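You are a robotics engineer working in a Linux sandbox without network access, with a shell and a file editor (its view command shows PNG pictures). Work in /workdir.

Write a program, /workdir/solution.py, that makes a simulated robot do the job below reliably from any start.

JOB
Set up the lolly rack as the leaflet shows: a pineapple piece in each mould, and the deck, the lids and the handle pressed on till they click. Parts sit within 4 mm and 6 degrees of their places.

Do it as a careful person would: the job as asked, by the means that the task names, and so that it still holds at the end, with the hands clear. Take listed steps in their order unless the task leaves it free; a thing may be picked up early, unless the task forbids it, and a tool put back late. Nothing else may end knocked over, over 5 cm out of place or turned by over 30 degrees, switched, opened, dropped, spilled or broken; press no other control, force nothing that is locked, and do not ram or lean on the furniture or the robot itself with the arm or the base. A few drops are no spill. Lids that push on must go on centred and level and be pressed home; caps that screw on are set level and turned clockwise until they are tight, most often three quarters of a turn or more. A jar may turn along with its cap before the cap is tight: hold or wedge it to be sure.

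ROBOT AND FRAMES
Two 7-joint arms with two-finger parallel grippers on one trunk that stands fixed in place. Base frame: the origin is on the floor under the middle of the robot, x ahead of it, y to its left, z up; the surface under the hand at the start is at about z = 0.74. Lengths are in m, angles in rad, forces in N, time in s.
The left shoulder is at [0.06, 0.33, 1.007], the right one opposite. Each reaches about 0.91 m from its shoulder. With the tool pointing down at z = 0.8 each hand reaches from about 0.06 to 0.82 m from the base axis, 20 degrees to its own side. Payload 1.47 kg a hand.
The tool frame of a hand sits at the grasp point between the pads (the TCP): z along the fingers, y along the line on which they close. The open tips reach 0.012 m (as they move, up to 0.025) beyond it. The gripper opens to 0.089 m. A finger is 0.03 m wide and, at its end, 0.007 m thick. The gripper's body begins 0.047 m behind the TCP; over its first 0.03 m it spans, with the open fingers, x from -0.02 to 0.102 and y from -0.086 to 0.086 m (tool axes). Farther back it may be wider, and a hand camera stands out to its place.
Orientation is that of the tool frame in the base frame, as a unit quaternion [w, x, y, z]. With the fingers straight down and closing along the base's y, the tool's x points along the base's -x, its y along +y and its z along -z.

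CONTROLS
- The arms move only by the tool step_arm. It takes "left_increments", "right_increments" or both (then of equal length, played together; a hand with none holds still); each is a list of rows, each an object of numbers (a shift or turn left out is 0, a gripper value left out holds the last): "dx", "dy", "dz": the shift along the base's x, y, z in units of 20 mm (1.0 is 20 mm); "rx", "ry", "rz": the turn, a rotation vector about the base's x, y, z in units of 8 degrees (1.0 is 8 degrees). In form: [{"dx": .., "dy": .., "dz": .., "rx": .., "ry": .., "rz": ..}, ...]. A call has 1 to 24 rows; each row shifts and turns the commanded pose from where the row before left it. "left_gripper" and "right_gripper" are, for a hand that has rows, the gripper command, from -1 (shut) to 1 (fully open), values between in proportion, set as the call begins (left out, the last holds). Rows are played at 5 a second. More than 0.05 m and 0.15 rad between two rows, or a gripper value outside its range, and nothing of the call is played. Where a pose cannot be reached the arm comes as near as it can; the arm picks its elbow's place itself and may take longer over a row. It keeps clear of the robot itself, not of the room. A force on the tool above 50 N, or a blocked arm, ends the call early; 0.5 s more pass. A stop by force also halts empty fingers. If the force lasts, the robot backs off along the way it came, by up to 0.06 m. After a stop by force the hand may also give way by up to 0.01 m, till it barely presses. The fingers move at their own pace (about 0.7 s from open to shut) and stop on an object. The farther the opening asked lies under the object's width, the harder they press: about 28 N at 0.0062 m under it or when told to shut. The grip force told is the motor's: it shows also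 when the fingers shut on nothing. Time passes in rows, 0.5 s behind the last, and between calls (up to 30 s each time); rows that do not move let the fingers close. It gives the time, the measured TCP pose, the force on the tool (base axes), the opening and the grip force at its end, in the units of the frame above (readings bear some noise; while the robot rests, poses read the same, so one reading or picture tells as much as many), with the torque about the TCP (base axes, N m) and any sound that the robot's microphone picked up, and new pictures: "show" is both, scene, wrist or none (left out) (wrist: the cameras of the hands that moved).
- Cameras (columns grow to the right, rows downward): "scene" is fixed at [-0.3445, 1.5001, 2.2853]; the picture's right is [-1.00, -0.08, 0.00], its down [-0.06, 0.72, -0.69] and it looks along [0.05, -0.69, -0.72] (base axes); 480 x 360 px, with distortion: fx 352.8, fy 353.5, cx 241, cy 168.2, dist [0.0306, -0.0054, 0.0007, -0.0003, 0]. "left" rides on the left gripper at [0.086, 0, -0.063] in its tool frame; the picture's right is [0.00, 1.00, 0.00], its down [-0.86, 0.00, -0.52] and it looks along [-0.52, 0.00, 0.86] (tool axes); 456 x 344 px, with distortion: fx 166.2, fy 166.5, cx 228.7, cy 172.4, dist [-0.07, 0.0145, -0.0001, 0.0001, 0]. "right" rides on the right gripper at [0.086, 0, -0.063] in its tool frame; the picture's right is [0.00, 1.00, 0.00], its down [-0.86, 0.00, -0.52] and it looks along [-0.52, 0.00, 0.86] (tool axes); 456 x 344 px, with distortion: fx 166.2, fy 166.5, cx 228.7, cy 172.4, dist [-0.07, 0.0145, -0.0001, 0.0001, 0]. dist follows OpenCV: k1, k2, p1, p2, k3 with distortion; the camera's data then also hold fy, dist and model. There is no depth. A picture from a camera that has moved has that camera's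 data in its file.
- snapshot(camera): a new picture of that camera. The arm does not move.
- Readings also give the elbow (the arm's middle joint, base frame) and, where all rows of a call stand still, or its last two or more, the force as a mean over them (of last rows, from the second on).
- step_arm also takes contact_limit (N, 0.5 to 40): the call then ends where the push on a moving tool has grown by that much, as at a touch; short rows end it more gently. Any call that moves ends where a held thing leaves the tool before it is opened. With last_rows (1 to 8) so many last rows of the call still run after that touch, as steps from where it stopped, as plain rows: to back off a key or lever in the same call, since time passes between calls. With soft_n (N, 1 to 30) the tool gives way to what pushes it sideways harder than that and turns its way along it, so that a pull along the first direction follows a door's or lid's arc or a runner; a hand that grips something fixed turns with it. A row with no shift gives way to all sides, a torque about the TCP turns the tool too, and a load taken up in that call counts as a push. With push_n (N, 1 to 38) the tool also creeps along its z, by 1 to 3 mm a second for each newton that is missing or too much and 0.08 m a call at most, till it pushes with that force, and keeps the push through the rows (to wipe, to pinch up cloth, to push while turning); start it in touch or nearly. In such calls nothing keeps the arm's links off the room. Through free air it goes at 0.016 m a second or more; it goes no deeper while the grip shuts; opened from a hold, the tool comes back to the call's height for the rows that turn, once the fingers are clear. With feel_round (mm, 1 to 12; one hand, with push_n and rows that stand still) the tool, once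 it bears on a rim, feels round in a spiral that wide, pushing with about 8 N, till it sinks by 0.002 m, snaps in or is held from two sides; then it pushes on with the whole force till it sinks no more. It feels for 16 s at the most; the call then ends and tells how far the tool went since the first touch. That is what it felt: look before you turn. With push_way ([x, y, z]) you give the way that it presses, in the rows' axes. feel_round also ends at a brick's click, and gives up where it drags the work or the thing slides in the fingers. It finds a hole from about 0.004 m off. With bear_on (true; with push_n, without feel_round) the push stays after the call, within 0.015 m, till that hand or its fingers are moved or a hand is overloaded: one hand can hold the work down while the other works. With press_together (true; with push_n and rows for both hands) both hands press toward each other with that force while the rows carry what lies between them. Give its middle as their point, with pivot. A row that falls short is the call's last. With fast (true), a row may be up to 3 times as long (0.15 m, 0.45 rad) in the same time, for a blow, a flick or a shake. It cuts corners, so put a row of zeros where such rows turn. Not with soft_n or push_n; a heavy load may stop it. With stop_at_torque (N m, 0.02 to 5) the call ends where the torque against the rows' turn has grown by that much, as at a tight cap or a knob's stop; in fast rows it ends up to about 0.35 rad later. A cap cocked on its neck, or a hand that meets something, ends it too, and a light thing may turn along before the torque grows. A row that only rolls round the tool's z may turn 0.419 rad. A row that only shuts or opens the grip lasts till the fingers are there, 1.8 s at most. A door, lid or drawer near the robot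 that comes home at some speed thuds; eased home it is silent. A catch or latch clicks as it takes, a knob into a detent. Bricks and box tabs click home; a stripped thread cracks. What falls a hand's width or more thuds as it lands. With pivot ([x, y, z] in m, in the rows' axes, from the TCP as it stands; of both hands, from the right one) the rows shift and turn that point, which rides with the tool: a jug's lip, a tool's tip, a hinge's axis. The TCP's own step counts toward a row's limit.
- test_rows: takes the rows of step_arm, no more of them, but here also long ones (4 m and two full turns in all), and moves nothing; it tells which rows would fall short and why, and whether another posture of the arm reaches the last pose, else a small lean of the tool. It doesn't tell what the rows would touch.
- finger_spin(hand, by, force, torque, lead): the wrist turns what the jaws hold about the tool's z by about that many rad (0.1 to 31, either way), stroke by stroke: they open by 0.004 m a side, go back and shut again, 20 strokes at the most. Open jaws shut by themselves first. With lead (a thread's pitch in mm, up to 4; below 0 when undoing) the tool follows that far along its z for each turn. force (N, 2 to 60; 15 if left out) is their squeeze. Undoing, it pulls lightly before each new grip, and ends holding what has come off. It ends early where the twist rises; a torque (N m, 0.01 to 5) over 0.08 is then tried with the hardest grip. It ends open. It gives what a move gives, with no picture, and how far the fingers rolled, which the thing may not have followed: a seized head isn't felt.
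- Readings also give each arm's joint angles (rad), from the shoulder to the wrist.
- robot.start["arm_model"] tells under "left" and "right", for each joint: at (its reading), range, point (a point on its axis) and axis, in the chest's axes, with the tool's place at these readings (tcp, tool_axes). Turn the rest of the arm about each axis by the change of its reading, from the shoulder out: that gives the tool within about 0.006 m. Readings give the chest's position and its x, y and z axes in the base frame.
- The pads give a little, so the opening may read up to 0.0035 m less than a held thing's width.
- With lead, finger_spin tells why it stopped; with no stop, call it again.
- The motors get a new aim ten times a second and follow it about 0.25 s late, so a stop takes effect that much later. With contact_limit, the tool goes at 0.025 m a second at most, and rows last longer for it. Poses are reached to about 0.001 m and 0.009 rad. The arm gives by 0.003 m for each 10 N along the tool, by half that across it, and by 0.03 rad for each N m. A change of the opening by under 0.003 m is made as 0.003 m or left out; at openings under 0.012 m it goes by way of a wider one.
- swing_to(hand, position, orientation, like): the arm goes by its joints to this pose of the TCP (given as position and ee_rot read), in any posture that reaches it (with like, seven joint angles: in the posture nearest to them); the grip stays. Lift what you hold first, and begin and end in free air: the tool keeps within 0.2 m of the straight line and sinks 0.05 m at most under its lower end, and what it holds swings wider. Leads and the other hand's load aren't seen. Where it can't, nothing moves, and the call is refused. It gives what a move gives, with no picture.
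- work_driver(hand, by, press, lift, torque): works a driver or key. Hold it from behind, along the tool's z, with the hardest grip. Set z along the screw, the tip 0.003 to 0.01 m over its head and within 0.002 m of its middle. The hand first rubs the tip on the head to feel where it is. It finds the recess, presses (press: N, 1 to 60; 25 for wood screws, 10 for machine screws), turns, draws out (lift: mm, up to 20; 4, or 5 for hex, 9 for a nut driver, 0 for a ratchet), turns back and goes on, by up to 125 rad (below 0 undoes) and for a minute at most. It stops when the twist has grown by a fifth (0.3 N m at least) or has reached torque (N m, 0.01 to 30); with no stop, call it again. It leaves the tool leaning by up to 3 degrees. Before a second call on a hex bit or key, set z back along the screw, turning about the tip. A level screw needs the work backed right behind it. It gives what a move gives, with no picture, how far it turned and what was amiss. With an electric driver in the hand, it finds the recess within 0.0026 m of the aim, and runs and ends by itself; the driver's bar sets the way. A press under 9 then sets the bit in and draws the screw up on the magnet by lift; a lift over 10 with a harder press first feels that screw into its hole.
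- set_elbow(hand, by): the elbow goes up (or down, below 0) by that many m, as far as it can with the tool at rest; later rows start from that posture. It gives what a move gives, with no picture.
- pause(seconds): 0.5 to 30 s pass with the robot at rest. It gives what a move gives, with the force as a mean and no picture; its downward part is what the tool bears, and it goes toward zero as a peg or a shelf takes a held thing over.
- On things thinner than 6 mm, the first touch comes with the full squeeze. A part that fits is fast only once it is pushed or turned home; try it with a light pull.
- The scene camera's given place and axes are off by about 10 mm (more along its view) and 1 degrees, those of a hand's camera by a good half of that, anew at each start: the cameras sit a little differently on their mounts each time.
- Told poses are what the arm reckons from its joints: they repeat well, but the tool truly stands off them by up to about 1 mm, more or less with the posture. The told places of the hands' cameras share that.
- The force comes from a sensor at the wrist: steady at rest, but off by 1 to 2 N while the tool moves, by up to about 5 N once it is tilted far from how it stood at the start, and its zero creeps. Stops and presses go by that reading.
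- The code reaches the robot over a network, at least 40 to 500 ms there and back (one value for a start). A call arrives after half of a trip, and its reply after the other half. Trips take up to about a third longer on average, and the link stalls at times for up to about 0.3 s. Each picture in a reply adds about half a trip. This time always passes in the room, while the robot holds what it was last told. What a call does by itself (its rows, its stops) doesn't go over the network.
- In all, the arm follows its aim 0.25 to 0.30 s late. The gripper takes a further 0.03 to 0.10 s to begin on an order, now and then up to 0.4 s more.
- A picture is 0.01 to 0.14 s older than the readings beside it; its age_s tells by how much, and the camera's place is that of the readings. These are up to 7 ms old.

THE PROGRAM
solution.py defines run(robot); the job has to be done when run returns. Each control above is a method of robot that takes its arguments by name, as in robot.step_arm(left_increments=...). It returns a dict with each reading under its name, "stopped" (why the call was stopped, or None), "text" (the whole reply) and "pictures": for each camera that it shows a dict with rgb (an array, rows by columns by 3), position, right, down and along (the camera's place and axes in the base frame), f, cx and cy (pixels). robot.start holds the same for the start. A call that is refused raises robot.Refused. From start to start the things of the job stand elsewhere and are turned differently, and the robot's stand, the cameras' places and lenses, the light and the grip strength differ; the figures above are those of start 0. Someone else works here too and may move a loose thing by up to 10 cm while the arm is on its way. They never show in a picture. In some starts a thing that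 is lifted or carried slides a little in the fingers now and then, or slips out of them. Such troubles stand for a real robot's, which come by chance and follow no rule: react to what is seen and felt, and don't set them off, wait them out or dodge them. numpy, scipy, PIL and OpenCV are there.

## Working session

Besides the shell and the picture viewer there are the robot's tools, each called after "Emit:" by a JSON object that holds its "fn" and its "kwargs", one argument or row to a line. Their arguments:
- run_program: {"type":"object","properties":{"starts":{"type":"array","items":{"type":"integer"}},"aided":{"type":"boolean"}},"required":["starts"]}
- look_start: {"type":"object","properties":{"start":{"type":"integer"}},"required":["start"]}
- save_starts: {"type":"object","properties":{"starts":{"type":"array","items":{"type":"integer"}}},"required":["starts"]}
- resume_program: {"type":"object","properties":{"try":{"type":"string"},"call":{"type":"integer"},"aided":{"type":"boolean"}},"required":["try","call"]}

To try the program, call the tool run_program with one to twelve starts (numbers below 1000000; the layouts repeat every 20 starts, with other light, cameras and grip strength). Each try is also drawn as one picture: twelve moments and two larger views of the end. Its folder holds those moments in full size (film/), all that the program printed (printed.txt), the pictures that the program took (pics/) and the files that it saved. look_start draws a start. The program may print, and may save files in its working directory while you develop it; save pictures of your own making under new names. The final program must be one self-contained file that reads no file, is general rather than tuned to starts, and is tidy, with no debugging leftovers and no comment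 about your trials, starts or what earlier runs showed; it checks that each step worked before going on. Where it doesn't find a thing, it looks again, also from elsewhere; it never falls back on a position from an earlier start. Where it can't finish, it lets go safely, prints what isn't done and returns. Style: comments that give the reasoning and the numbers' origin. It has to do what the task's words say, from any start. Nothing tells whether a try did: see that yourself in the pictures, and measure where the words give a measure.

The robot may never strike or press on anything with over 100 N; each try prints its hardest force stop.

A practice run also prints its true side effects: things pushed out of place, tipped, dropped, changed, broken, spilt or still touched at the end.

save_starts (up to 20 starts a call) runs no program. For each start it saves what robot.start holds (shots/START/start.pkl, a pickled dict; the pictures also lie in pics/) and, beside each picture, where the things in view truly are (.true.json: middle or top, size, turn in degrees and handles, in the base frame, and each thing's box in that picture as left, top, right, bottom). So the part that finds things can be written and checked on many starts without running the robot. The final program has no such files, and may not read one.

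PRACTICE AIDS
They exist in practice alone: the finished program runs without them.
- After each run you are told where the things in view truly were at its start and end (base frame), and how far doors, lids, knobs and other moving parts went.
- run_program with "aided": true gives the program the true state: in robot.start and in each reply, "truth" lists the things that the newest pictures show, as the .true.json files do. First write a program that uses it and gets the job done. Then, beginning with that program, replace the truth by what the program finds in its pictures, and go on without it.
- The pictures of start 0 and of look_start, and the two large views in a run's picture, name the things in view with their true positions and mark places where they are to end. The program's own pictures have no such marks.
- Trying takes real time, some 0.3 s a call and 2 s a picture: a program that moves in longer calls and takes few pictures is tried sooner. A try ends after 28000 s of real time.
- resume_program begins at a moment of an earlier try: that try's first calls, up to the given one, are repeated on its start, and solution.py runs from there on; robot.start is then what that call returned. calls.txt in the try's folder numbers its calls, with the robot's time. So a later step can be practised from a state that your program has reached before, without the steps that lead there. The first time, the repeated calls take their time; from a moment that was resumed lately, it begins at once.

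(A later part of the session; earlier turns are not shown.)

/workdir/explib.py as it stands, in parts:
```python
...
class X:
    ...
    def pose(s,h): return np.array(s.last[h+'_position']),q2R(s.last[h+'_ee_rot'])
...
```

Emit:
{"fn": "run_program", "kwargs": {
  "starts": [0,8,2],
  "aided": true
}}

```text
start 0: the program ran to its end; ended at 83 s after 60 calls; force stops 0; side effects: none; picture: runs/004_start0/film.png
truly, at the start (base frame, m): lolly rack base middle [0.547, 0.223, 0.772], turned -88.0 degrees; tall lolly mould middle [0.637, 0.594, 0.786], turned -90.0 degrees; pineapple piece middle [0.367, 0.257, 0.752], turned -89.0 degrees; tall lolly mould middle [0.637, 0.512, 0.786], turned -90.0 degrees; pineapple piece middle [0.367, 0.195, 0.752], turned 97.0 degrees; tall lolly mould middle [0.696, 0.548, 0.782], turned 56.0 degrees; pineapple piece middle [0.368, 0.14, 0.752], turned -98.0 degrees; tall lolly mould middle [0.577, 0.594, 0.786], turned -90.0 degrees; pineapple piece middle [0.409, 0.259, 0.752], turned 98.0 degrees; tall lolly mould middle [0.577, 0.512, 0.786], turned -90.0 degrees; pineapple piece middle [0.409, 0.195, 0.752], turned -91.0 degrees; tall lolly mould middle [0.577, 0.43, 0.786], turned -90.0 degrees; pineapple piece middle [0.41, 0.139, 0.752], turned 86.0 degrees; rack deck middle [0.479, 0.512, 0.754], turned -90.0 degrees; stick lid middle [0.57, -0.007, 0.792], turned -85.0 degrees; stick lid middle [0.537, -0.146, 0.763], turned -152.0 degrees
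truly, at the end (base frame, m): lolly rack base middle [0.547, 0.223, 0.772], turned -88.0 degrees; tall lolly mould middle [0.637, 0.594, 0.786], turned -90.0 degrees; pineapple piece middle [0.367, 0.257, 0.752], turned -89.0 degrees; tall lolly mould middle [0.637, 0.512, 0.786], turned -90.0 degrees; pineapple piece middle [0.367, 0.195, 0.752], turned 97.0 degrees; tall lolly mould middle [0.696, 0.548, 0.782], turned 56.0 degrees; pineapple piece middle [0.368, 0.14, 0.752], turned -98.0 degrees; tall lolly mould middle [0.577, 0.594, 0.786], turned -90.0 degrees; pineapple piece middle [0.409, 0.259, 0.752], turned 98.0 degrees; tall lolly mould middle [0.577, 0.512, 0.786], turned -90.0 degrees; pineapple piece middle [0.409, 0.195, 0.752], turned -91.0 degrees; tall lolly mould middle [0.577, 0.43, 0.786], turned -90.0 degrees; pineapple piece middle [0.41, 0.139, 0.752], turned 86.0 degrees; rack deck middle [0.479, 0.512, 0.754], turned -90.0 degrees; stick lid middle [0.57, -0.007, 0.792], turned -85.0 degrees; stick lid middle [0.537, -0.146, 0.763], turned -152.0 degrees
all short': 'row 2, 3 (row 2: the arm is stretched; short by 0.104 m and 0.0 rad; no clear posture reaches the last pose from here)', 'truth': [{'name': 'lolly rack base', 'centre': [0.547, 0.223, 0.772], 'size': [0.24, 0.13, 0.064], 'yaw': -88.0, 'tilt': 0, 'foot_top_z': [0.74, 0.804]}, {'name': 'tall lolly mould', 'centre': [0.637, 0.594, 0.786], 'size': [0.054, 0.032, 0.085], 'yaw': -90.0, 'tilt': 0, 'foot_top_z': [0.744, 0.829]}, {'name': 'pineapple piece', 'centre': [0.367, 0.257, 0.752], 'size': [0.024, 0.014, 0.016], 'yaw': -89.0, 'tilt': 0, 'foot_top_z': [0.744, 0.76]}, {'name': 'tall lolly mould', 'centre': [0.637, 0.512, 0.786], 'size': [0.054, 0.032, 0.085], 'yaw': -90.0, 'tilt':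 0, 'foot_top_z': [0.744, 0.829]}, {'name': 'pineapple piece', 'centre': [0.367, 0.195, 0.752], 'size': [0.024, 0.014, 0.016], 'yaw': 97.0, 'tilt': 0, 'foot_top_z': [0.744, 0.76]}, {'name': 'tall lolly mould', 'centre': [0.696, 0.548, 0.782], 'size': [0.054, 0.032, 0.085], 'yaw': 56.0, 'tilt': 0, 'foot_top_z': [0.74, 0.825]}, {'name': 'pineapple piece', 'centre': [0.368, 0.14, 0.752], 'size': [0.024, 0.014, 0.016], 'yaw': -98.0, 'tilt': 0, 'foot_top_z': [0.744, 0.76]}, {'name': 'tall lolly mould', 'centre': [0.577, 0.594, 0.786], 'size': [0.054, 0.032, 0.085], 'yaw': -90.0, 'tilt': 0, 'foot_top_z': [0.744, 0.829]}, {'name': 'pineapple piece', 'centre': [0.409, 0.259, 0.752], 'size': [0.024, 0.014, 0.016], 'yaw': 98.0, 'tilt': 0, 'foot_top_z': [0.744, 0.76]}, {'name': 'tall lolly mould', 'centre': [0.577, 0.512, 0.786], 'size': [0.054, 0.032, 0.085], 'yaw': -90.0, 'tilt': 0, 'foot_top_z': [0.744, 0.829]}, {'name': 'pineapple piece', 'centre': [0.409, 0.195, 0.752], 'size': [0.024, 0.014, 0.016], 'yaw': -91.0, 'tilt': 0, 'foot_top_z': [0.744, 0.76]}, {'name': 'tall lolly mould', 'centre': [0.577, 0.43, 0.786], 'size': [0.054, 0.032, 0.085], 'yaw': -90.0, 'tilt': 0, 'foot_top_z': [0.744, 0.829]}, {'name': 'pineapple piece', 'centre': [0.41, 0.139, 0.752], 'size': [0.024, 0.014, 0.016], 'yaw': 86.0, 'tilt': 0, 'foot_top_z': [0.744, 0.76]}, {'name': 'rack deck', 'centre': [0.479, 0.512, 0.754], 'size': [0.24, 0.13, 0.021], 'yaw': -90.0, 'tilt': 0, 'foot_top_z': [0.744, 0.765]}, {'name': 'stick lid', 'centre': [0.57, -0.007, 0.792], 'size': [0.058, 0.036, 0.089], 'yaw': -85.0, 'tilt': 0, 'foot_top_z': [0.748, 0.837]}, {'name': 'stick lid', 'centre': [0.537, -0.146, 0.763], 'size': [0.058, 0.036, 0.089], 'yaw': -152.0, 'tilt': 96, 'foot_top_z': [0.74, 0.786]}], 'pictures': {}}

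start 8: the program ran to its end; ended at 76 s after 60 calls; force stops 0; side effects: none; picture: runs/004_start8/film.png
truly, at the start (base frame, m): lolly rack base middle [0.509, 0.149, 0.772], turned -89.0 degrees; tall lolly mould middle [0.593, 0.524, 0.786], turned -90.0 degrees; pineapple piece middle [0.315, 0.234, 0.752], turned -88.0 degrees; tall lolly mould middle [0.593, 0.442, 0.786], turned -90.0 degrees; pineapple piece middle [0.318, 0.171, 0.752], turned 98.0 degrees; tall lolly mould middle [0.593, 0.36, 0.786], turned -90.0 degrees; pineapple piece middle [0.32, 0.116, 0.752], turned -97.0 degrees; tall lolly mould middle [0.533, 0.524, 0.786], turned -90.0 degrees; pineapple piece middle [0.357, 0.236, 0.752], turned 99.0 degrees; tall lolly mould middle [0.533, 0.442, 0.786], turned -90.0 degrees; pineapple piece middle [0.359, 0.172, 0.752], turned -89.0 degrees; tall lolly mould middle [0.754, 0.435, 0.782], turned 152.0 degrees; pineapple piece middle [0.362, 0.117, 0.752], turned 87.0 degrees; rack deck middle [0.435, 0.442, 0.754], turned -90.0 degrees; stick lid middle [0.518, -0.052, 0.792], turned -86.0 degrees; stick lid middle [0.524, -0.133, 0.792], turned -86.0 degrees
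truly, at the end (base frame, m): lolly rack base middle [0.509, 0.149, 0.772], turned -89.0 degrees; tall lolly mould middle [0.593, 0.524, 0.786], turned -90.0 degrees; pineapple piece middle [0.315, 0.234, 0.752], turned -88.0 degrees; tall lolly mould middle [0.593, 0.442, 0.786], turned -90.0 degrees; pineapple piece middle [0.318, 0.171, 0.752], turned 98.0 degrees; tall lolly mould middle [0.593, 0.36, 0.786], turned -90.0 degrees; pineapple piece middle [0.32, 0.116, 0.752], turned -97.0 degrees; tall lolly mould middle [0.533, 0.524, 0.786], turned -90.0 degrees; pineapple piece middle [0.357, 0.236, 0.752], turned 99.0 degrees; tall lolly mould middle [0.533, 0.442, 0.786], turned -90.0 degrees; pineapple piece middle [0.359, 0.172, 0.752], turned -89.0 degrees; tall lolly mould middle [0.754, 0.435, 0.782], turned 152.0 degrees; pineapple piece middle [0.362, 0.117, 0.752], turned 87.0 degrees; rack deck middle [0.435, 0.442, 0.754], turned -90.0 degrees; stick lid middle [0.518, -0.052, 0.792], turned -86.0 degrees; stick lid middle [0.524, -0.133, 0.792], turned -86.0 degrees
row 2: joint 1 at its end (1 is at the shoulder); short by 0.105 m and 0.0 rad; no clear posture reaches the last pose from here)', 'truth': [{'name': 'lolly rack base', 'centre': [0.509, 0.149, 0.772], 'size': [0.24, 0.13, 0.064], 'yaw': -89.0, 'tilt': 0, 'foot_top_z': [0.74, 0.804]}, {'name': 'tall lolly mould', 'centre': [0.593, 0.524, 0.786], 'size': [0.054, 0.032, 0.085], 'yaw': -90.0, 'tilt': 0, 'foot_top_z': [0.744, 0.829]}, {'name': 'pineapple piece', 'centre': [0.315, 0.234, 0.752], 'size': [0.024, 0.014, 0.016], 'yaw': -88.0, 'tilt': 0, 'foot_top_z': [0.744, 0.76]}, {'name': 'tall lolly mould', 'centre': [0.593, 0.442, 0.786], 'size': [0.054, 0.032, 0.085], 'yaw': -90.0, 'tilt':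 0, 'foot_top_z': [0.744, 0.829]}, {'name': 'pineapple piece', 'centre': [0.318, 0.171, 0.752], 'size': [0.024, 0.014, 0.016], 'yaw': 98.0, 'tilt': 0, 'foot_top_z': [0.744, 0.76]}, {'name': 'tall lolly mould', 'centre': [0.593, 0.36, 0.786], 'size': [0.054, 0.032, 0.085], 'yaw': -90.0, 'tilt': 0, 'foot_top_z': [0.744, 0.829]}, {'name': 'pineapple piece', 'centre': [0.32, 0.116, 0.752], 'size': [0.024, 0.014, 0.016], 'yaw': -97.0, 'tilt': 0, 'foot_top_z': [0.744, 0.76]}, {'name': 'tall lolly mould', 'centre': [0.533, 0.524, 0.786], 'size': [0.054, 0.032, 0.085], 'yaw': -90.0, 'tilt': 0, 'foot_top_z': [0.744, 0.829]}, {'name': 'pineapple piece', 'centre': [0.357, 0.236, 0.752], 'size': [0.024, 0.014, 0.016], 'yaw': 99.0, 'tilt': 0, 'foot_top_z': [0.744, 0.76]}, {'name': 'tall lolly mould', 'centre': [0.533, 0.442, 0.786], 'size': [0.054, 0.032, 0.085], 'yaw': -90.0, 'tilt': 0, 'foot_top_z': [0.744, 0.829]}, {'name': 'pineapple piece', 'centre': [0.359, 0.172, 0.752], 'size': [0.024, 0.014, 0.016], 'yaw': -89.0, 'tilt': 0, 'foot_top_z': [0.744, 0.76]}, {'name': 'tall lolly mould', 'centre': [0.754, 0.435, 0.782], 'size': [0.054, 0.032, 0.085], 'yaw': 152.0, 'tilt': 0, 'foot_top_z': [0.74, 0.825]}, {'name': 'pineapple piece', 'centre': [0.362, 0.117, 0.752], 'size': [0.024, 0.014, 0.016], 'yaw': 87.0, 'tilt': 0, 'foot_top_z': [0.744, 0.76]}, {'name': 'rack deck', 'centre': [0.435, 0.442, 0.754], 'size': [0.24, 0.13, 0.021], 'yaw': -90.0, 'tilt': 0, 'foot_top_z': [0.744, 0.765]}, {'name': 'stick lid', 'centre': [0.518, -0.052, 0.792], 'size': [0.058, 0.036, 0.089], 'yaw': -86.0, 'tilt': 0, 'foot_top_z': [0.748, 0.837]}, {'name': 'stick lid', 'centre': [0.524, -0.133, 0.792], 'size': [0.058, 0.036, 0.089], 'yaw': -86.0, 'tilt': 0, 'foot_top_z': [0.748, 0.837]}], 'pictures': {}}

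start 2: the program ran to its end; ended at 84 s after 60 calls; force stops 0; side effects: none; picture: runs/004_start2/film.png
truly, at the start (base frame, m): lolly rack base middle [0.606, 0.134, 0.772], turned -93.0 degrees; tall lolly mould middle [0.695, 0.509, 0.786], turned -92.0 degrees; pineapple piece middle [0.402, 0.199, 0.752], turned -91.0 degrees; tall lolly mould middle [0.693, 0.427, 0.786], turned -92.0 degrees; pineapple piece middle [0.401, 0.136, 0.752], turned 95.0 degrees; tall lolly mould middle [0.817, 0.438, 0.782], turned 35.0 degrees; pineapple piece middle [0.401, 0.081, 0.752], turned -100.0 degrees; tall lolly mould middle [0.635, 0.511, 0.786], turned -92.0 degrees; pineapple piece middle [0.444, 0.199, 0.752], turned 96.0 degrees; tall lolly mould middle [0.633, 0.429, 0.786], turned -92.0 degrees; pineapple piece middle [0.443, 0.135, 0.752], turned -92.0 degrees; tall lolly mould middle [0.63, 0.347, 0.786], turned -92.0 degrees; pineapple piece middle [0.443, 0.08, 0.752], turned 84.0 degrees; rack deck middle [0.535, 0.432, 0.754], turned -92.0 degrees; stick lid middle [0.62, -0.073, 0.792], turned -92.0 degrees; stick lid middle [0.617, -0.155, 0.792], turned -92.0 degrees
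truly, at the end (base frame, m): lolly rack base middle [0.606, 0.134, 0.772], turned -93.0 degrees; tall lolly mould middle [0.695, 0.509, 0.786], turned -92.0 degrees; pineapple piece middle [0.402, 0.199, 0.752], turned -91.0 degrees; tall lolly mould middle [0.693, 0.427, 0.786], turned -92.0 degrees; pineapple piece middle [0.401, 0.136, 0.752], turned 95.0 degrees; tall lolly mould middle [0.817, 0.438, 0.782], turned 35.0 degrees; pineapple piece middle [0.401, 0.081, 0.752], turned -100.0 degrees; tall lolly mould middle [0.635, 0.511, 0.786], turned -92.0 degrees; pineapple piece middle [0.444, 0.199, 0.752], turned 96.0 degrees; tall lolly mould middle [0.633, 0.429, 0.786], turned -92.0 degrees; pineapple piece middle [0.443, 0.135, 0.752], turned -92.0 degrees; tall lolly mould middle [0.63, 0.347, 0.786], turned -92.0 degrees; pineapple piece middle [0.443, 0.08, 0.752], turned 84.0 degrees; rack deck middle [0.535, 0.432, 0.754], turned -92.0 degrees; stick lid middle [0.62, -0.073, 0.792], turned -92.0 degrees; stick lid middle [0.617, -0.155, 0.792], turned -92.0 degrees
ll short': 'row 2, 3 (row 2: the arm is stretched; short by 0.107 m and 0.0 rad; no clear posture reaches the last pose from here)', 'truth': [{'name': 'lolly rack base', 'centre': [0.606, 0.134, 0.772], 'size': [0.24, 0.13, 0.064], 'yaw': -93.0, 'tilt': 0, 'foot_top_z': [0.74, 0.804]}, {'name': 'tall lolly mould', 'centre': [0.695, 0.509, 0.786], 'size': [0.054, 0.032, 0.085], 'yaw': -92.0, 'tilt': 0, 'foot_top_z': [0.744, 0.829]}, {'name': 'pineapple piece', 'centre': [0.402, 0.199, 0.752], 'size': [0.024, 0.014, 0.016], 'yaw': -91.0, 'tilt': 0, 'foot_top_z': [0.744, 0.76]}, {'name': 'tall lolly mould', 'centre': [0.693, 0.427, 0.786], 'size': [0.054, 0.032, 0.085], 'yaw': -92.0, 'tilt':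 0, 'foot_top_z': [0.744, 0.829]}, {'name': 'pineapple piece', 'centre': [0.401, 0.136, 0.752], 'size': [0.024, 0.014, 0.016], 'yaw': 95.0, 'tilt': 0, 'foot_top_z': [0.744, 0.76]}, {'name': 'tall lolly mould', 'centre': [0.817, 0.438, 0.782], 'size': [0.054, 0.032, 0.085], 'yaw': 35.0, 'tilt': 0, 'foot_top_z': [0.74, 0.825]}, {'name': 'pineapple piece', 'centre': [0.401, 0.081, 0.752], 'size': [0.024, 0.014, 0.016], 'yaw': -100.0, 'tilt': 0, 'foot_top_z': [0.744, 0.76]}, {'name': 'tall lolly mould', 'centre': [0.635, 0.511, 0.786], 'size': [0.054, 0.032, 0.085], 'yaw': -92.0, 'tilt': 0, 'foot_top_z': [0.744, 0.829]}, {'name': 'pineapple piece', 'centre': [0.444, 0.199, 0.752], 'size': [0.024, 0.014, 0.016], 'yaw': 96.0, 'tilt': 0, 'foot_top_z': [0.744, 0.76]}, {'name': 'tall lolly mould', 'centre': [0.633, 0.429, 0.786], 'size': [0.054, 0.032, 0.085], 'yaw': -92.0, 'tilt': 0, 'foot_top_z': [0.744, 0.829]}, {'name': 'pineapple piece', 'centre': [0.443, 0.135, 0.752], 'size': [0.024, 0.014, 0.016], 'yaw': -92.0, 'tilt': 0, 'foot_top_z': [0.744, 0.76]}, {'name': 'tall lolly mould', 'centre': [0.63, 0.347, 0.786], 'size': [0.054, 0.032, 0.085], 'yaw': -92.0, 'tilt': 0, 'foot_top_z': [0.744, 0.829]}, {'name': 'pineapple piece', 'centre': [0.443, 0.08, 0.752], 'size': [0.024, 0.014, 0.016], 'yaw': 84.0, 'tilt': 0, 'foot_top_z': [0.744, 0.76]}, {'name': 'rack deck', 'centre': [0.535, 0.432, 0.754], 'size': [0.24, 0.13, 0.021], 'yaw': -92.0, 'tilt': 0, 'foot_top_z': [0.744, 0.765]}, {'name': 'stick lid', 'centre': [0.62, -0.073, 0.792], 'size': [0.058, 0.036, 0.089], 'yaw': -92.0, 'tilt': 0, 'foot_top_z': [0.748, 0.837]}, {'name': 'stick lid', 'centre': [0.617, -0.155, 0.792], 'size': [0.058, 0.036, 0.089], 'yaw': -92.0, 'tilt': 0, 'foot_top_z': [0.748, 0.837]}], 'pictures': {}}
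```

```bash
cd /workdir; ls runs; cut -c1-420 runs/004_start0/printed.txt | head -45; grep err runs/004_start[28]/printed.txt | cut -c1-200
```

```text
002_start1
003_start0
004_start0
004_start2
004_start8
[-0.438, 0.442, 0.005, 1.55, 0.037, 1.585, -3.061]
[-0.358, -0.101, 0.009, 2.297, 0.003, 0.944, -2.44]
[-0.522, 0.298, -0.115, 1.934, 0.405, 1.211, -2.412]
[-0.307, 0.056, -0.068, 2.251, 0.005, 0.838, -1.95]
[-0.368, -0.044, -0.134, 2.243, 0.314, 0.892, -1.478]
[-0.401, -0.164, -0.054, 2.548, 0.321, 0.461, -0.726]
[-0.335, 0.428, 0.026, 1.504, -0.066, 1.377, -0.286]
[-0.335, -0.049, -0.063, 2.302, -0.094, 0.724, 0.454]
[-0.337, -0.005, -0.035, 2.222, -0.213, 0.878, 1.33]
[0.063, -0.171, -0.747, 2.248, 0.485, 1.012, -1.728]
[0.297, 0.497, -0.298, 1.449, 0.354, 1.604, -2.674]
[0.609, 0.089, -0.316, 2.028, 0.033, 1.026, -1.815]
[0.372, 0.192, -0.403, 2.08, 0.62, 0.993, -1.969]
[0.607, 0.194, -0.375, 2.032, 0.089, 0.927, -1.381]
[0.581, -0.01, -0.412, 2.189, 0.216, 0.763, -0.764]
[0.517, -0.082, -0.276, 2.414, -0.236, 0.476, 0.433]
[0.384, 0.651, -0.351, 1.138, 0.225, 1.56, 0.063]
[0.74, 0.096, -0.504, 2.07, -0.127, 0.895, 1.1]
[0.763, 0.178, -0.532, 1.946, -0.084, 1.089, 1.845]
[1.208, -0.588, -1.075, 2.421, -0.321, 0.606, -0.459]
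0.5 0.0667 0.1 69.2
0 0.0448 0.1 70.8
-0.25 0.0327 0.0 72.4
-0.5 0.0219 0.0 73.7
-0.75 0.0108 0.0 75.3
-0.9 0.0041 0.0 76.5
-1 0.0 23.2 77.5
-0.5 0.0219 0.1 79.2
0 0.0448 0.1 80.9
1 0.0888 0.1 82.7
{'stopped': None, 'text': 'left hand would fall short: row 2, 3 (row 2: the arm is stretched; short by 0.104 m and 0.0 rad; no clear posture reaches the last pose from here)', 'left hand would fall short': 'row 2, 3 (row 2: the arm is stretched; short by 0.104 m and 0.0 rad; no clear posture reaches the last pose from here)', 'truth': [{'name': 'lolly rack base', 'centre': [0.547, 0.223, 0.772], 'size': [0.24, 0.13, 
runs/004_start2/printed.txt:err left [0.518 0.432 0.896] [ 0.0014 -0.0004  0.0015] 0.4
runs/004_start2/printed.txt:err left [0.627 0.146 0.942] [-0.0005  0.0015  0.002 ] 0.2
runs/004_start2/printed.txt:err left [0.708 0.134 0.966] [-0.0195 -0.0004 -0.0092] 4.8
```

```bash
cd /workdir; cat > cam.py <<'E'
import numpy as np, cv2, pickle
from scipy.spatial.transform import Rotation as Rot
def rv(w): return Rot.from_rotvec(w).as_matrix()
def rz(a): return rv([0,0,a])
def camRt(p,c):
    R=np.stack([p['right'],p['down'],p['along']],1)
    u,_,vt=np.linalg.svd(R);R=u@vt
    return R@rv(c[3:6]), np.array(p['position'])+R@c[:3]
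def proj(p,c,P):
    R,t=camRt(p,c); Q=(P-t)@R
    c=np.r_[c,np.zeros(11-len(c))]
    x=Q[...,0]/Q[...,2];y=Q[...,1]/Q[...,2];r2=x*x+y*y;d=p['dist']
    k=1+(d[0]+c[9])*r2+(d[1]+c[10])*r2*r2
    xd=x*k+2*d[2]*x*y+d[3]*(r2+2*x*x); yd=y*k+d[2]*(r2+2*y*y)+2*d[3]*x*y
    return np.stack([xd*p['f']*(1+c[6])+p['cx']+c[7]*100,yd*p['fy']*(1+c[6])+p['cy']+c[8]*100],-1)
def ortho(p,c,o,ax,ay,w,h,res):
    a=np.arange(-w/2,w/2,res);b=np.arange(h/2,-h/2,-res)
    A,B=np.meshgrid(a,b);P=np.array(o)+A[...,None]*np.array(ax)+B[...,None]*np.array(ay)
    uv=proj(p,c,P).astype('f4')
    return cv2.remap(np.ascontiguousarray(p['rgb'][:,:,::-1]),uv[...,0],uv[...,1],cv2.INTER_CUBIC)
def grid(im,w,h,res,step=0.01,col=(255,0,255)):
    im=im.copy()
    for a in np.arange(-round(w/2/step),round(w/2/step)+1)*step:
        for b in np.arange(-round(h/2/step),round(h/2/step)+1)*step:
            x=int(round((a+w/2)/res));y=int(round((h/2-b)/res))
            cv2.drawMarker(im,(x,y),col if abs(a)>1e-6 and abs(b)>1e-6 else (255,255,0),cv2.MARKER_CROSS,5,1)
    return im
E
python3 - <<'E'
from cam import *
sh=pickle.load(open('runs/004_start0/shots.pkl','rb'))
ims=[grid(ortho(sh[i],np.zeros(6),[0.479,0.512,0.748],[0,-1,0],[1,0,0],0.28,0.16,0.0004),0.28,0.16,0.0004) for i in (0,2,5,9)]
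cv2.imwrite('v/a.png',np.vstack([np.hstack(ims[:2]),np.hstack(ims[2:])]))
E
```

```text
(no output)
```

View /workdir/v/a.png

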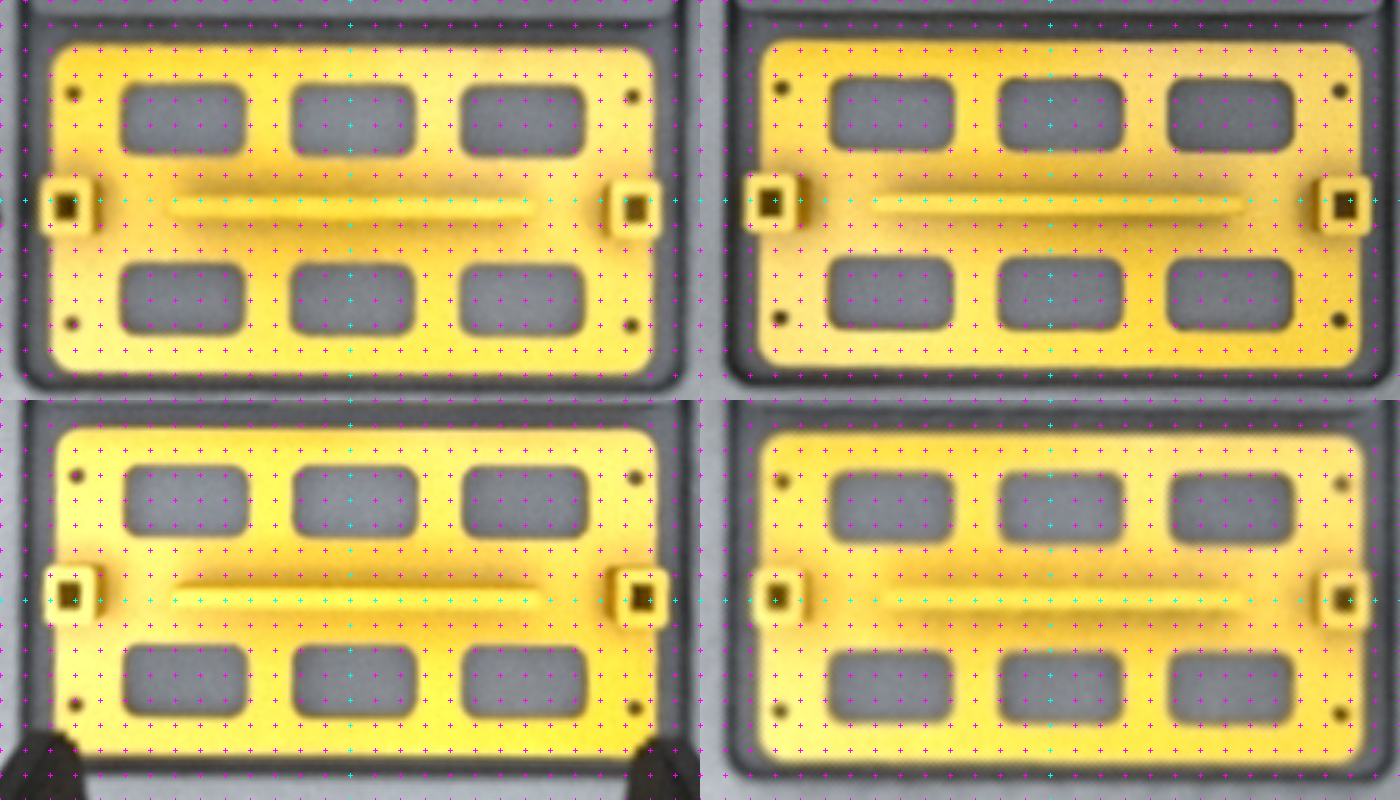

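```bash
cd /workdir; mkdir -p src; cat > src/a_geom.py <<'E'
import numpy as np
import cv2
from scipy.spatial.transform import Rotation

MM = 0.001
X, Y, Z = np.eye(3)
DEG = np.pi / 180


def turn(vector):
    return Rotation.from_rotvec(vector).as_matrix()


def turn_of(matrix):
    return Rotation.from_matrix(matrix).as_rotvec()


def unit(v):
    return v / (np.linalg.norm(v, axis=-1, keepdims=True) + 1e-12)


def frame(place=(0, 0, 0), axes=None):
    T = np.eye(4)
    T[:3, 3] = place
    if axes is not None:
        T[:3, :3] = axes
    return T


def level(x, y, z, yaw):
    return frame((x, y, z), turn(Z * yaw))


def inv(T):
    return frame(-T[:3, :3].T @ T[:3, 3], T[:3, :3].T)


def apply(T, points):
    return np.asarray(points) @ T[:3, :3].T + T[:3, 3]


def shifted(T, by):
    return frame(T[:3, 3] + by, T[:3, :3])


def yaw_of(T):
    return np.arctan2(T[1, 0], T[0, 0])


def tilt_of(T):
    return np.arccos(np.clip(T[2, 2], -1, 1))


def apart(A, B):
    """Distance and angle between two poses."""
    return np.linalg.norm(A[:3, 3] - B[:3, 3]), np.linalg.norm(turn_of(A[:3, :3] @ B[:3, :3].T))


HALF_TURN = frame(axes=np.diag([-1.0, -1.0, 1.0]))


def twin_nearest(T, to):
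    """Every part looks the same after half a turn about its z; pick the twin nearest to a pose."""
    return T if T[:3, 0] @ to[:3, 0] + T[:3, 1] @ to[:3, 1] >= 0 else T @ HALF_TURN


def rounded(length, width, radius=0.0, at=(0, 0), along=(6, 4), arc=3):
    """Outline of a rounded rectangle, anticlockwise."""
    corners = []
    for k, (sx, sy) in enumerate([(1, 1), (-1, 1), (-1, -1), (1, -1)]):
        a = (k + np.linspace(0, 1, arc + 1 if radius else 1)) * np.pi / 2
        middle = np.array([sx * (length / 2 - radius), sy * (width / 2 - radius)])
        corners.append(middle + radius * np.c_[np.cos(a), np.sin(a)])
    ring = []
    for k in range(4):
        ring += [corners[k], np.linspace(corners[k][-1], corners[(k + 1) % 4][0], along[k % 2] + 1)[1:-1]]
    return np.vstack(ring) + at


def circle(radius, at=(0, 0), n=10):
    a = np.arange(n) * 2 * np.pi / n
    return radius * np.c_[np.cos(a), np.sin(a)] + at


def divided(corners, n):
    corners = np.asarray(corners, float)
    return np.vstack([np.linspace(a, b, n, endpoint=False) for a, b in zip(corners, np.roll(corners, -1, 0))])


def raised(ring, height, plane='xy'):
    """A flat outline in mm as points in m, in one of a part's planes."""
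    order = {'xy': [0, 1, 2], 'xz': [0, 2, 1], 'yz': [2, 0, 1]}[plane]
    return np.c_[ring, np.full(len(ring), height)][:, order] * MM


class Shape:
    """A part as convex solids and flat plates, with points and tangents along its edges."""

    def __init__(self):
        self.solids, self.faces = [], []
        self.points, self.tangents = np.zeros((0, 3)), np.zeros((0, 3))

    def edges(self, starts, ends):
        self.points = np.vstack([self.points, (starts + ends) / 2])
        self.tangents = np.vstack([self.tangents, unit(ends - starts)])

    def ring(self, ring):
        self.edges(ring, np.roll(ring, -1, 0))

    def solid(self, bottom, top, steps=0):
        self.solids.append(np.vstack([bottom, top]))
        self.ring(bottom)
        self.ring(top)
        for k in range(steps):
            self.edges(bottom + (top - bottom) * k / steps, bottom + (top - bottom) * (k + 1) / steps)
        return self

    def plate(self, rings, low, high, plane='xy', slices=3):
        for height in np.linspace(low, high, slices):
            self.faces.append([raised(ring, height, plane) for ring in rings])
        for ring in self.faces[-1] + self.faces[-slices]:
            self.ring(ring)
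        return self
E
cat > off.py <<'E'
# offline parametric fitting
import sys; exec(open('/workdir/src/a_geom.py').read())
import pickle
from cam import proj,camRt,ortho,grid
from scipy.optimize import least_squares
W={'y':[.5,.5,-1],'g':[-.5,1,-.5],'b':[-.5,-.5,1],'r':[1,-.5,-.5]}
def feat(p,k):
    if ('F'+k) not in p: p['F'+k]=(p['rgb'].astype('f4')@np.array(W[k],'f4'))
    return p['F'+k]
def samp(im,uv): return cv2.remap(im,uv[...,0].astype('f4'),uv[...,1].astype('f4'),cv2.INTER_CUBIC,borderMode=cv2.BORDER_REPLICATE)
def sil(p,c,sh,T,ss=4):
    m=np.zeros((344*ss,456*ss),np.uint8)
    px=lambda P:np.round((np.clip(proj(p,c,apply(T,P)),-2000,2000)+.5)*ss*16-8).astype(np.int32)
    for s in sh.solids: cv2.fillConvexPoly(m,cv2.convexHull(px(s)),1,shift=4)
    for f in sh.faces: cv2.fillPoly(m,[px(r) for r in f],1,shift=4)
    P=apply(T,sh.points);uv=proj(p,c,P);t=unit(proj(p,c,P+1e-4*sh.tangents@T[:3,:3].T)-uv);n=np.c_[t[:,1],-t[:,0]]
    R,o=camRt(p,c);Q=(P-o)@R
    ok=(uv[:,0]>5)&(uv[:,0]<450)&(uv[:,1]>5)&(uv[:,1]<338)&(Q[:,2]>0.3*np.linalg.norm(Q,axis=1))
    def at(q):
        q=((q+.5)*ss).astype(int);return m[np.clip(q[:,1],0,344*ss-1),np.clip(q[:,0],0,456*ss-1)].astype(int)
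    a,b=at(uv+.4*n),at(uv-.4*n); ok&=a!=b; n=n*(b-a)[:,None]; ok&=(at(uv+2*n)==0)&(at(uv-1.5*n)==1)
    i=np.flatnonzero(ok);return i,uv[i],n[i]
def meas(p,k,uv,n,reach,thr=20):
    s=np.arange(-reach-3,reach+3.01,.5);g=uv[:,None]+s[None,:,None]*n[:,None]
    F=samp(feat(p,k),g); L=samp(p['rgb'].max(2).astype('f4'),g)
    D=F[:,:-4]-F[:,4:]; sd=s[2:-2]
    sc=D*np.exp(-.5*(sd/(reach*.8))**2); sc[:,:4]=-1e9; sc[:,-4:]=-1e9
    j=sc.argmax(1);r=np.arange(len(j))
    for _ in range(2):
        j=np.clip(j+np.where(D[r,j+1]>D[r,j],1,np.where(D[r,j-1]>D[r,j],-1,0)),3,len(sd)-4)
    a,b,cc=D[r,j-1],D[r,j],D[r,j+1]
    off=sd[j]+.5*np.clip(.5*(a-cc)/np.minimum(a-2*b+cc,-1e-3),-1,1)
    fi,fo=F[r,j+2-5],F[r,j+2+5]
    ok=(fi-fo>thr)&(fo<.4*fi)&(L[r,j+7]>p.get('dark',45))
    return off,ok
def bundle(views,cams,build,x0,key,reaches=(8,5,3,2,2),verbose=True,prior=None,thr=20):
    # build(x)->(list of (shape,T) per view, list of cam corrections per view)
    x=np.array(x0,float)
    for reach in reaches:
        obs=[];B,C=build(x)
        for p,(sh,T),c in zip(views,B,C):
            i,uv,n=sil(p,c,sh,T)
            if len(i)==0: obs.append((i,uv,n));continue
            off,ok=meas(p,key,uv,n,reach,thr); obs.append((i[ok],(uv+off[:,None]*n)[ok],n[ok]))
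        def res(x):
            B,C=build(x);return np.concatenate([((proj(p,c,apply(T,sh.points[i]))-uv)*n).sum(1) for p,(sh,T),c,(i,uv,n) in zip(views,B,C,obs)]+([prior(x)] if prior else []))
        s=least_squares(res,x,loss='cauchy',f_scale=max(.25,reach/6),x_scale='jac',max_nfev=8,diff_step=None);x=s.x
    r=res(x)
    if verbose: print('n',len(r),'mad %.3f'%(1.48*np.median(abs(r))))
    return x,obs
def overlay(p,c,sh,T,sc=3,pad=15):
    i,uv,n=sil(p,c,sh,T); im=cv2.resize(np.ascontiguousarray(p['rgb'][:,:,::-1]),None,fx=sc,fy=sc,interpolation=cv2.INTER_CUBIC)
    for q in (uv+.5)*sc-.5: cv2.circle(im,(int(round(q[0])),int(round(q[1]))),1,(255,0,255),-1)
    lo=np.maximum(uv.min(0)-pad,0)*sc;hi=(uv.max(0)+pad)*sc
    return im[int(lo[1]):int(hi[1]),int(lo[0]):int(hi[0])]
def tile(ims,nc,size,name='v/a.png'):
    t=[]
    for im in ims:
        s=min(size[0]/im.shape[1],size[1]/im.shape[0],1); im=cv2.resize(im,None,fx=s,fy=s,interpolation=cv2.INTER_AREA)[:size[1],:size[0]]
        o=np.zeros((size[1],size[0],3),np.uint8);o[:im.shape[0],:im.shape[1]]=im;t.append(o)
    while len(t)%nc:t.append(t[0]*0)
    cv2.imwrite(name,np.vstack([np.hstack(t[i:i+nc]) for i in range(0,len(t),nc)]))
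E
cat > m1.py <<'E'
from off import *
np.set_printoptions(precision=2,suppress=True,linewidth=160)
def deck(g):
    L,Wd,r,px,py,hl,hw,hr,t=g
    s=Shape().plate([rounded(L,Wd,r,along=(24,12))]+[rounded(hl,hw,hr,(i*px,j*py/2),along=(5,3)) for i in(-1,0,1) for j in(-1,1)],0,t)
    s.solid(raised(rounded(136,7),t),raised(rounded(136,7),20))
    for i in(-1,1): s.solid(raised(rounded(21,21,3,(i*107,0)),t),raised(rounded(21,21,3,(i*107,0)),21))
    return s
out={}
for st,c0,yaw in [(0,[.479,.512],-90),(8,[.435,.442],-90),(2,[.535,.432],-92)]:
    sh=pickle.load(open(f'runs/004_start{st}/shots.pkl','rb'))[:10]
    g0=np.array([240,130,10,68,72,51,30,7,4.])
    def mk(x,geo,intr):
        c=np.r_[x[6:9]*MM,x[9:12]*DEG,x[21:26]*.01*intr]
        T=frame(np.r_[c0,.744]+x[:3]*MM,turn(x[3:6]*DEG)@turn(Z*yaw*DEG))
        return [(deck(g0+x[12:21]*geo),T)]*len(sh),[c]*len(sh)
    x,_=bundle(sh,None,lambda x:mk(x,0,0),np.zeros(26),'y',(8,6,4,3),prior=lambda x:x*.01)
    print(st,'pose',x[:6],'cam',x[6:12])
    x,_=bundle(sh,None,lambda x:mk(x,1,0),x,'y',(2,2),prior=lambda x:x*.01)
    print(st,'pose',x[:6],'cam',x[6:12],'geo',g0+x[12:21])
    out[st]=mk(x,1,0)[1][0]
    x,_=bundle(sh,None,lambda x:mk(x,1,1),x,'y',(2,2),prior=lambda x:x*.01)
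    print(st,'pose',x[:6],'cam',x[6:12],'geo',g0+x[12:21],'intr',x[21:])
pickle.dump(out,open('cal004.pkl','wb'))
E
time python3 m1.py
```

```text
n 3279 mad 0.283
0 pose [-0.07 -0.51  0.4  -0.09  0.11 -0.2 ] cam [-0.54  3.83  0.69  0.1  -0.22 -0.06]
n 3987 mad 0.205
0 pose [-0.1  -0.53  1.88 -0.08  0.03 -0.07] cam [-0.43  4.37 -3.42  0.19 -0.23 -0.2 ] geo [245.05 133.39  10.72  69.09  73.06  51.38  30.02   7.8    0.93]
n 5176 mad 0.206
0 pose [-0.09 -0.54  2.53 -0.11  0.11 -0.17] cam [-0.46  4.43 -0.38  0.52 -0.31 -0.1 ] geo [246.59 133.99  10.49  69.3   73.27  51.42  30.06   7.85   0.03] intr [-1.53 -0.23 -0.95  0.26 -1.82]
n 3283 mad 0.249
8 pose [-0.09  0.89  0.98  0.08  0.03 -0.24] cam [  6.42  -1.82 -14.42  -0.18   0.45  -0.14]
n 4346 mad 0.166
8 pose [-0.09  0.88  2.89  0.08  0.01 -0.39] cam [  6.67  -1.63 -17.83  -0.14   0.42   0.  ] geo [243.87 132.5   10.26  68.89  72.91  51.55  30.22   7.76   0.48]
n 5147 mad 0.151
8 pose [-0.09  0.89  3.29  0.04  0.04 -0.47] cam [  6.65  -1.83 -13.66   0.54   0.33   0.09] geo [246.36 133.55  10.17  69.42  73.43  51.9   30.42   7.85   0.03] intr [-2.25 -0.32 -2.12  0.34 -2.78]
n 3180 mad 0.309
2 pose [ 0.06  0.15  0.94  0.01 -0.07  0.06] cam [1.98 0.93 9.97 0.24 0.43 0.56]
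n 4298 mad 0.185
2 pose [ 0.05  0.14  3.2   0.03 -0.11  0.05] cam [2.06 1.07 8.05 0.27 0.41 0.56] geo [242.58 131.59  10.11  68.55  72.53  51.46  30.19   7.67   0.41]
n 5122 mad 0.170
2 pose [ 0.04  0.15  3.43 -0.01 -0.12 -0.02] cam [ 1.95  0.9  11.2   0.87  0.15  0.64] geo [246.42 133.45   9.93  69.5   73.49  52.13  30.56   7.77   0.03] intr [-2.53 -0.9  -1.87 -0.06 -0.89]
real	0m12.795s
user	0m22.683s
sys	0m0.048s
```

```bash
cd /workdir; sed -i 's/^def bundle(views,cams,build,x0,key,reaches=(8,5,3,2,2),verbose=True,prior=None,thr=20):/def bundle(views,cams,build,x0,key,reaches=(8,5,3,2,2),verbose=True,prior=None,thr=20,bias=None):/; s/-uv)\*n).sum(1) for p,(sh,T)/-uv)*n).sum(1)+(x[bias] if bias else 0) for p,(sh,T)/' off.py
cat > m1.py <<'E'
from off import *
np.set_printoptions(precision=2,suppress=True,linewidth=160)
def deck(g):
    L,Wd,r,px,py,hl,hw,hr,t=g
    s=Shape().plate([rounded(L,Wd,r,along=(24,12))]+[rounded(hl,hw,hr,(i*px,j*py/2),along=(5,3)) for i in(-1,0,1) for j in(-1,1)],0,t)
    s.solid(raised(rounded(136,7),t),raised(rounded(136,7),20))
    for i in(-1,1): s.solid(raised(rounded(21,21,3,(i*107,0)),t),raised(rounded(21,21,3,(i*107,0)),21))
    return s
out={}
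for st,c0,yaw in [(0,[.479,.512],-90),(8,[.435,.442],-90),(2,[.535,.432],-92)]:
    sh=pickle.load(open(f'runs/004_start{st}/shots.pkl','rb'))[:20]
    g0=np.array([240,130,10,68,72,51,30,7,3.])
    def mk(x,geo,intr):
        c=np.r_[x[6:9]*MM,x[9:12]*DEG,x[21:26]*.01*intr]
        T=frame(np.r_[c0,.744]+x[:3]*MM,turn(x[3:6]*DEG)@turn(Z*yaw*DEG))
        return [(deck(g0+x[12:21]*geo),T)]*len(sh),[c]*len(sh)
    x,_=bundle(sh,None,lambda x:mk(x,0,0),np.zeros(27),'y',(8,6,4,3),prior=lambda x:x*.01)
    geo=np.array([0,0,1,1,1,1,1,1,0])
    for intr in (np.zeros(5),np.array([1,0,0,0,0]),np.array([1,1,1,1,0])):
        x,_=bundle(sh,None,lambda x:mk(x,geo,intr),x,'y',(2,2),prior=lambda x:x*.01,bias=26)
        print(st,'pose',x[:6],'cam',x[6:12],'geo',(g0+x[12:21])[2:8],'intr',x[21:])
    out[st]=mk(x,geo,intr)[1][0]
pickle.dump(out,open('cal004.pkl','wb'))
E
export OMP_NUM_THREADS=1; time python3 m1.py
```

```text
n 5406 mad 0.297
n 5414 mad 0.271
0 pose [-0.08 -0.53  1.08 -0.08  0.06  0.09] cam [-0.26  4.02  0.33  0.13 -0.26 -0.37] geo [ 9.73 68.09 72.01 51.54 30.17  8.11] intr [0.   0.   0.   0.   0.   0.09]
n 5425 mad 0.270
0 pose [-0.08 -0.53  1.08 -0.08  0.06  0.09] cam [-0.27  4.02  0.35  0.13 -0.26 -0.37] geo [ 9.74 68.09 72.01 51.54 30.18  8.11] intr [-0.01  0.    0.    0.    0.    0.09]
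n 5401 mad 0.262
0 pose [-0.07 -0.56  1.06 -0.02  0.11  0.09] cam [-0.64  3.67  0.93  0.19 -0.29 -0.35] geo [ 9.83 68.01 71.92 51.42 30.04  8.1 ] intr [-0.03 -0.33 -0.39 -0.18  0.    0.05]
n 5329 mad 0.243
n 5342 mad 0.241
8 pose [-0.08  0.92  2.08  0.08 -0.02 -0.06] cam [  6.86  -0.73 -14.64   0.03   0.37  -0.34] geo [ 9.93 67.99 72.01 51.35 30.    7.97] intr [ 0.    0.    0.    0.    0.   -0.07]
n 5333 mad 0.238
8 pose [-0.08  0.9   2.01  0.08 -0.03 -0.05] cam [  6.84  -0.88 -15.14   0.01   0.37  -0.34] geo [ 9.91 68.   72.02 51.35 30.    7.95] intr [ 0.2   0.    0.    0.    0.   -0.07]
n 5328 mad 0.236
8 pose [-0.06  0.89  1.94  0.09 -0.   -0.05] cam [  6.24  -1.11 -14.51   0.09   0.3   -0.32] geo [ 9.97 67.98 72.   51.31 29.95  7.95] intr [ 0.09 -0.57 -0.36 -0.06  0.   -0.08]
n 5231 mad 0.291
n 5247 mad 0.265
2 pose [ 0.06  0.16  1.99  0.01 -0.04  0.26] cam [2.15 1.12 9.89 0.27 0.39 0.36] geo [ 9.82 68.05 72.04 51.39 29.93  7.82] intr [ 0.    0.    0.    0.    0.   -0.15]
n 5230 mad 0.265
2 pose [ 0.06  0.17  2.04  0.02 -0.03  0.26] cam [ 2.16  1.22 10.25  0.29  0.39  0.36] geo [ 9.83 68.04 72.03 51.35 29.91  7.81] intr [-0.16  0.    0.    0.    0.   -0.16]
n 5238 mad 0.254
2 pose [0.08 0.15 2.01 0.04 0.   0.26] cam [ 1.71  0.94 10.9   0.41  0.34  0.38] geo [ 9.93 67.99 71.97 51.21 29.79  7.74] intr [-0.25 -0.46 -0.5  -0.13  0.   -0.19]
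real	0m19.913s
user	0m19.674s
sys	0m0.120s
```

```bash
cd /workdir
cat > m2.py <<'E'
from off import *
cal=pickle.load(open('cal004.pkl','rb'))
sh=pickle.load(open('runs/004_start8/shots.pkl','rb'));c=cal[8]
T=level(.509,.1499,.741,-89*DEG);ax,ay=T[:3,0],T[:3,1]
def O(i,o,a,b,w,h,res=.0004): return grid(ortho(sh[i],c,apply(T,np.array(o)*MM),a,b,w,h,res),w,h,res)
ims=[O(12,[0,0,6],ax,ay,.28,.16),O(12,[0,0,56],ax,ay,.28,.16),O(15,[0,0,56],ax,ay,.28,.16),O(15,[0,0,6],ax,ay,.28,.16),
 O(1,[-120,0,30],-ay,Z,.14,.08,.0002),O(13,[-106,0,30],ay,Z,.14,.08,.0002)]
tile(ims,2,(700,400))
E
python3 m2.py
```

```text
(no output)
```

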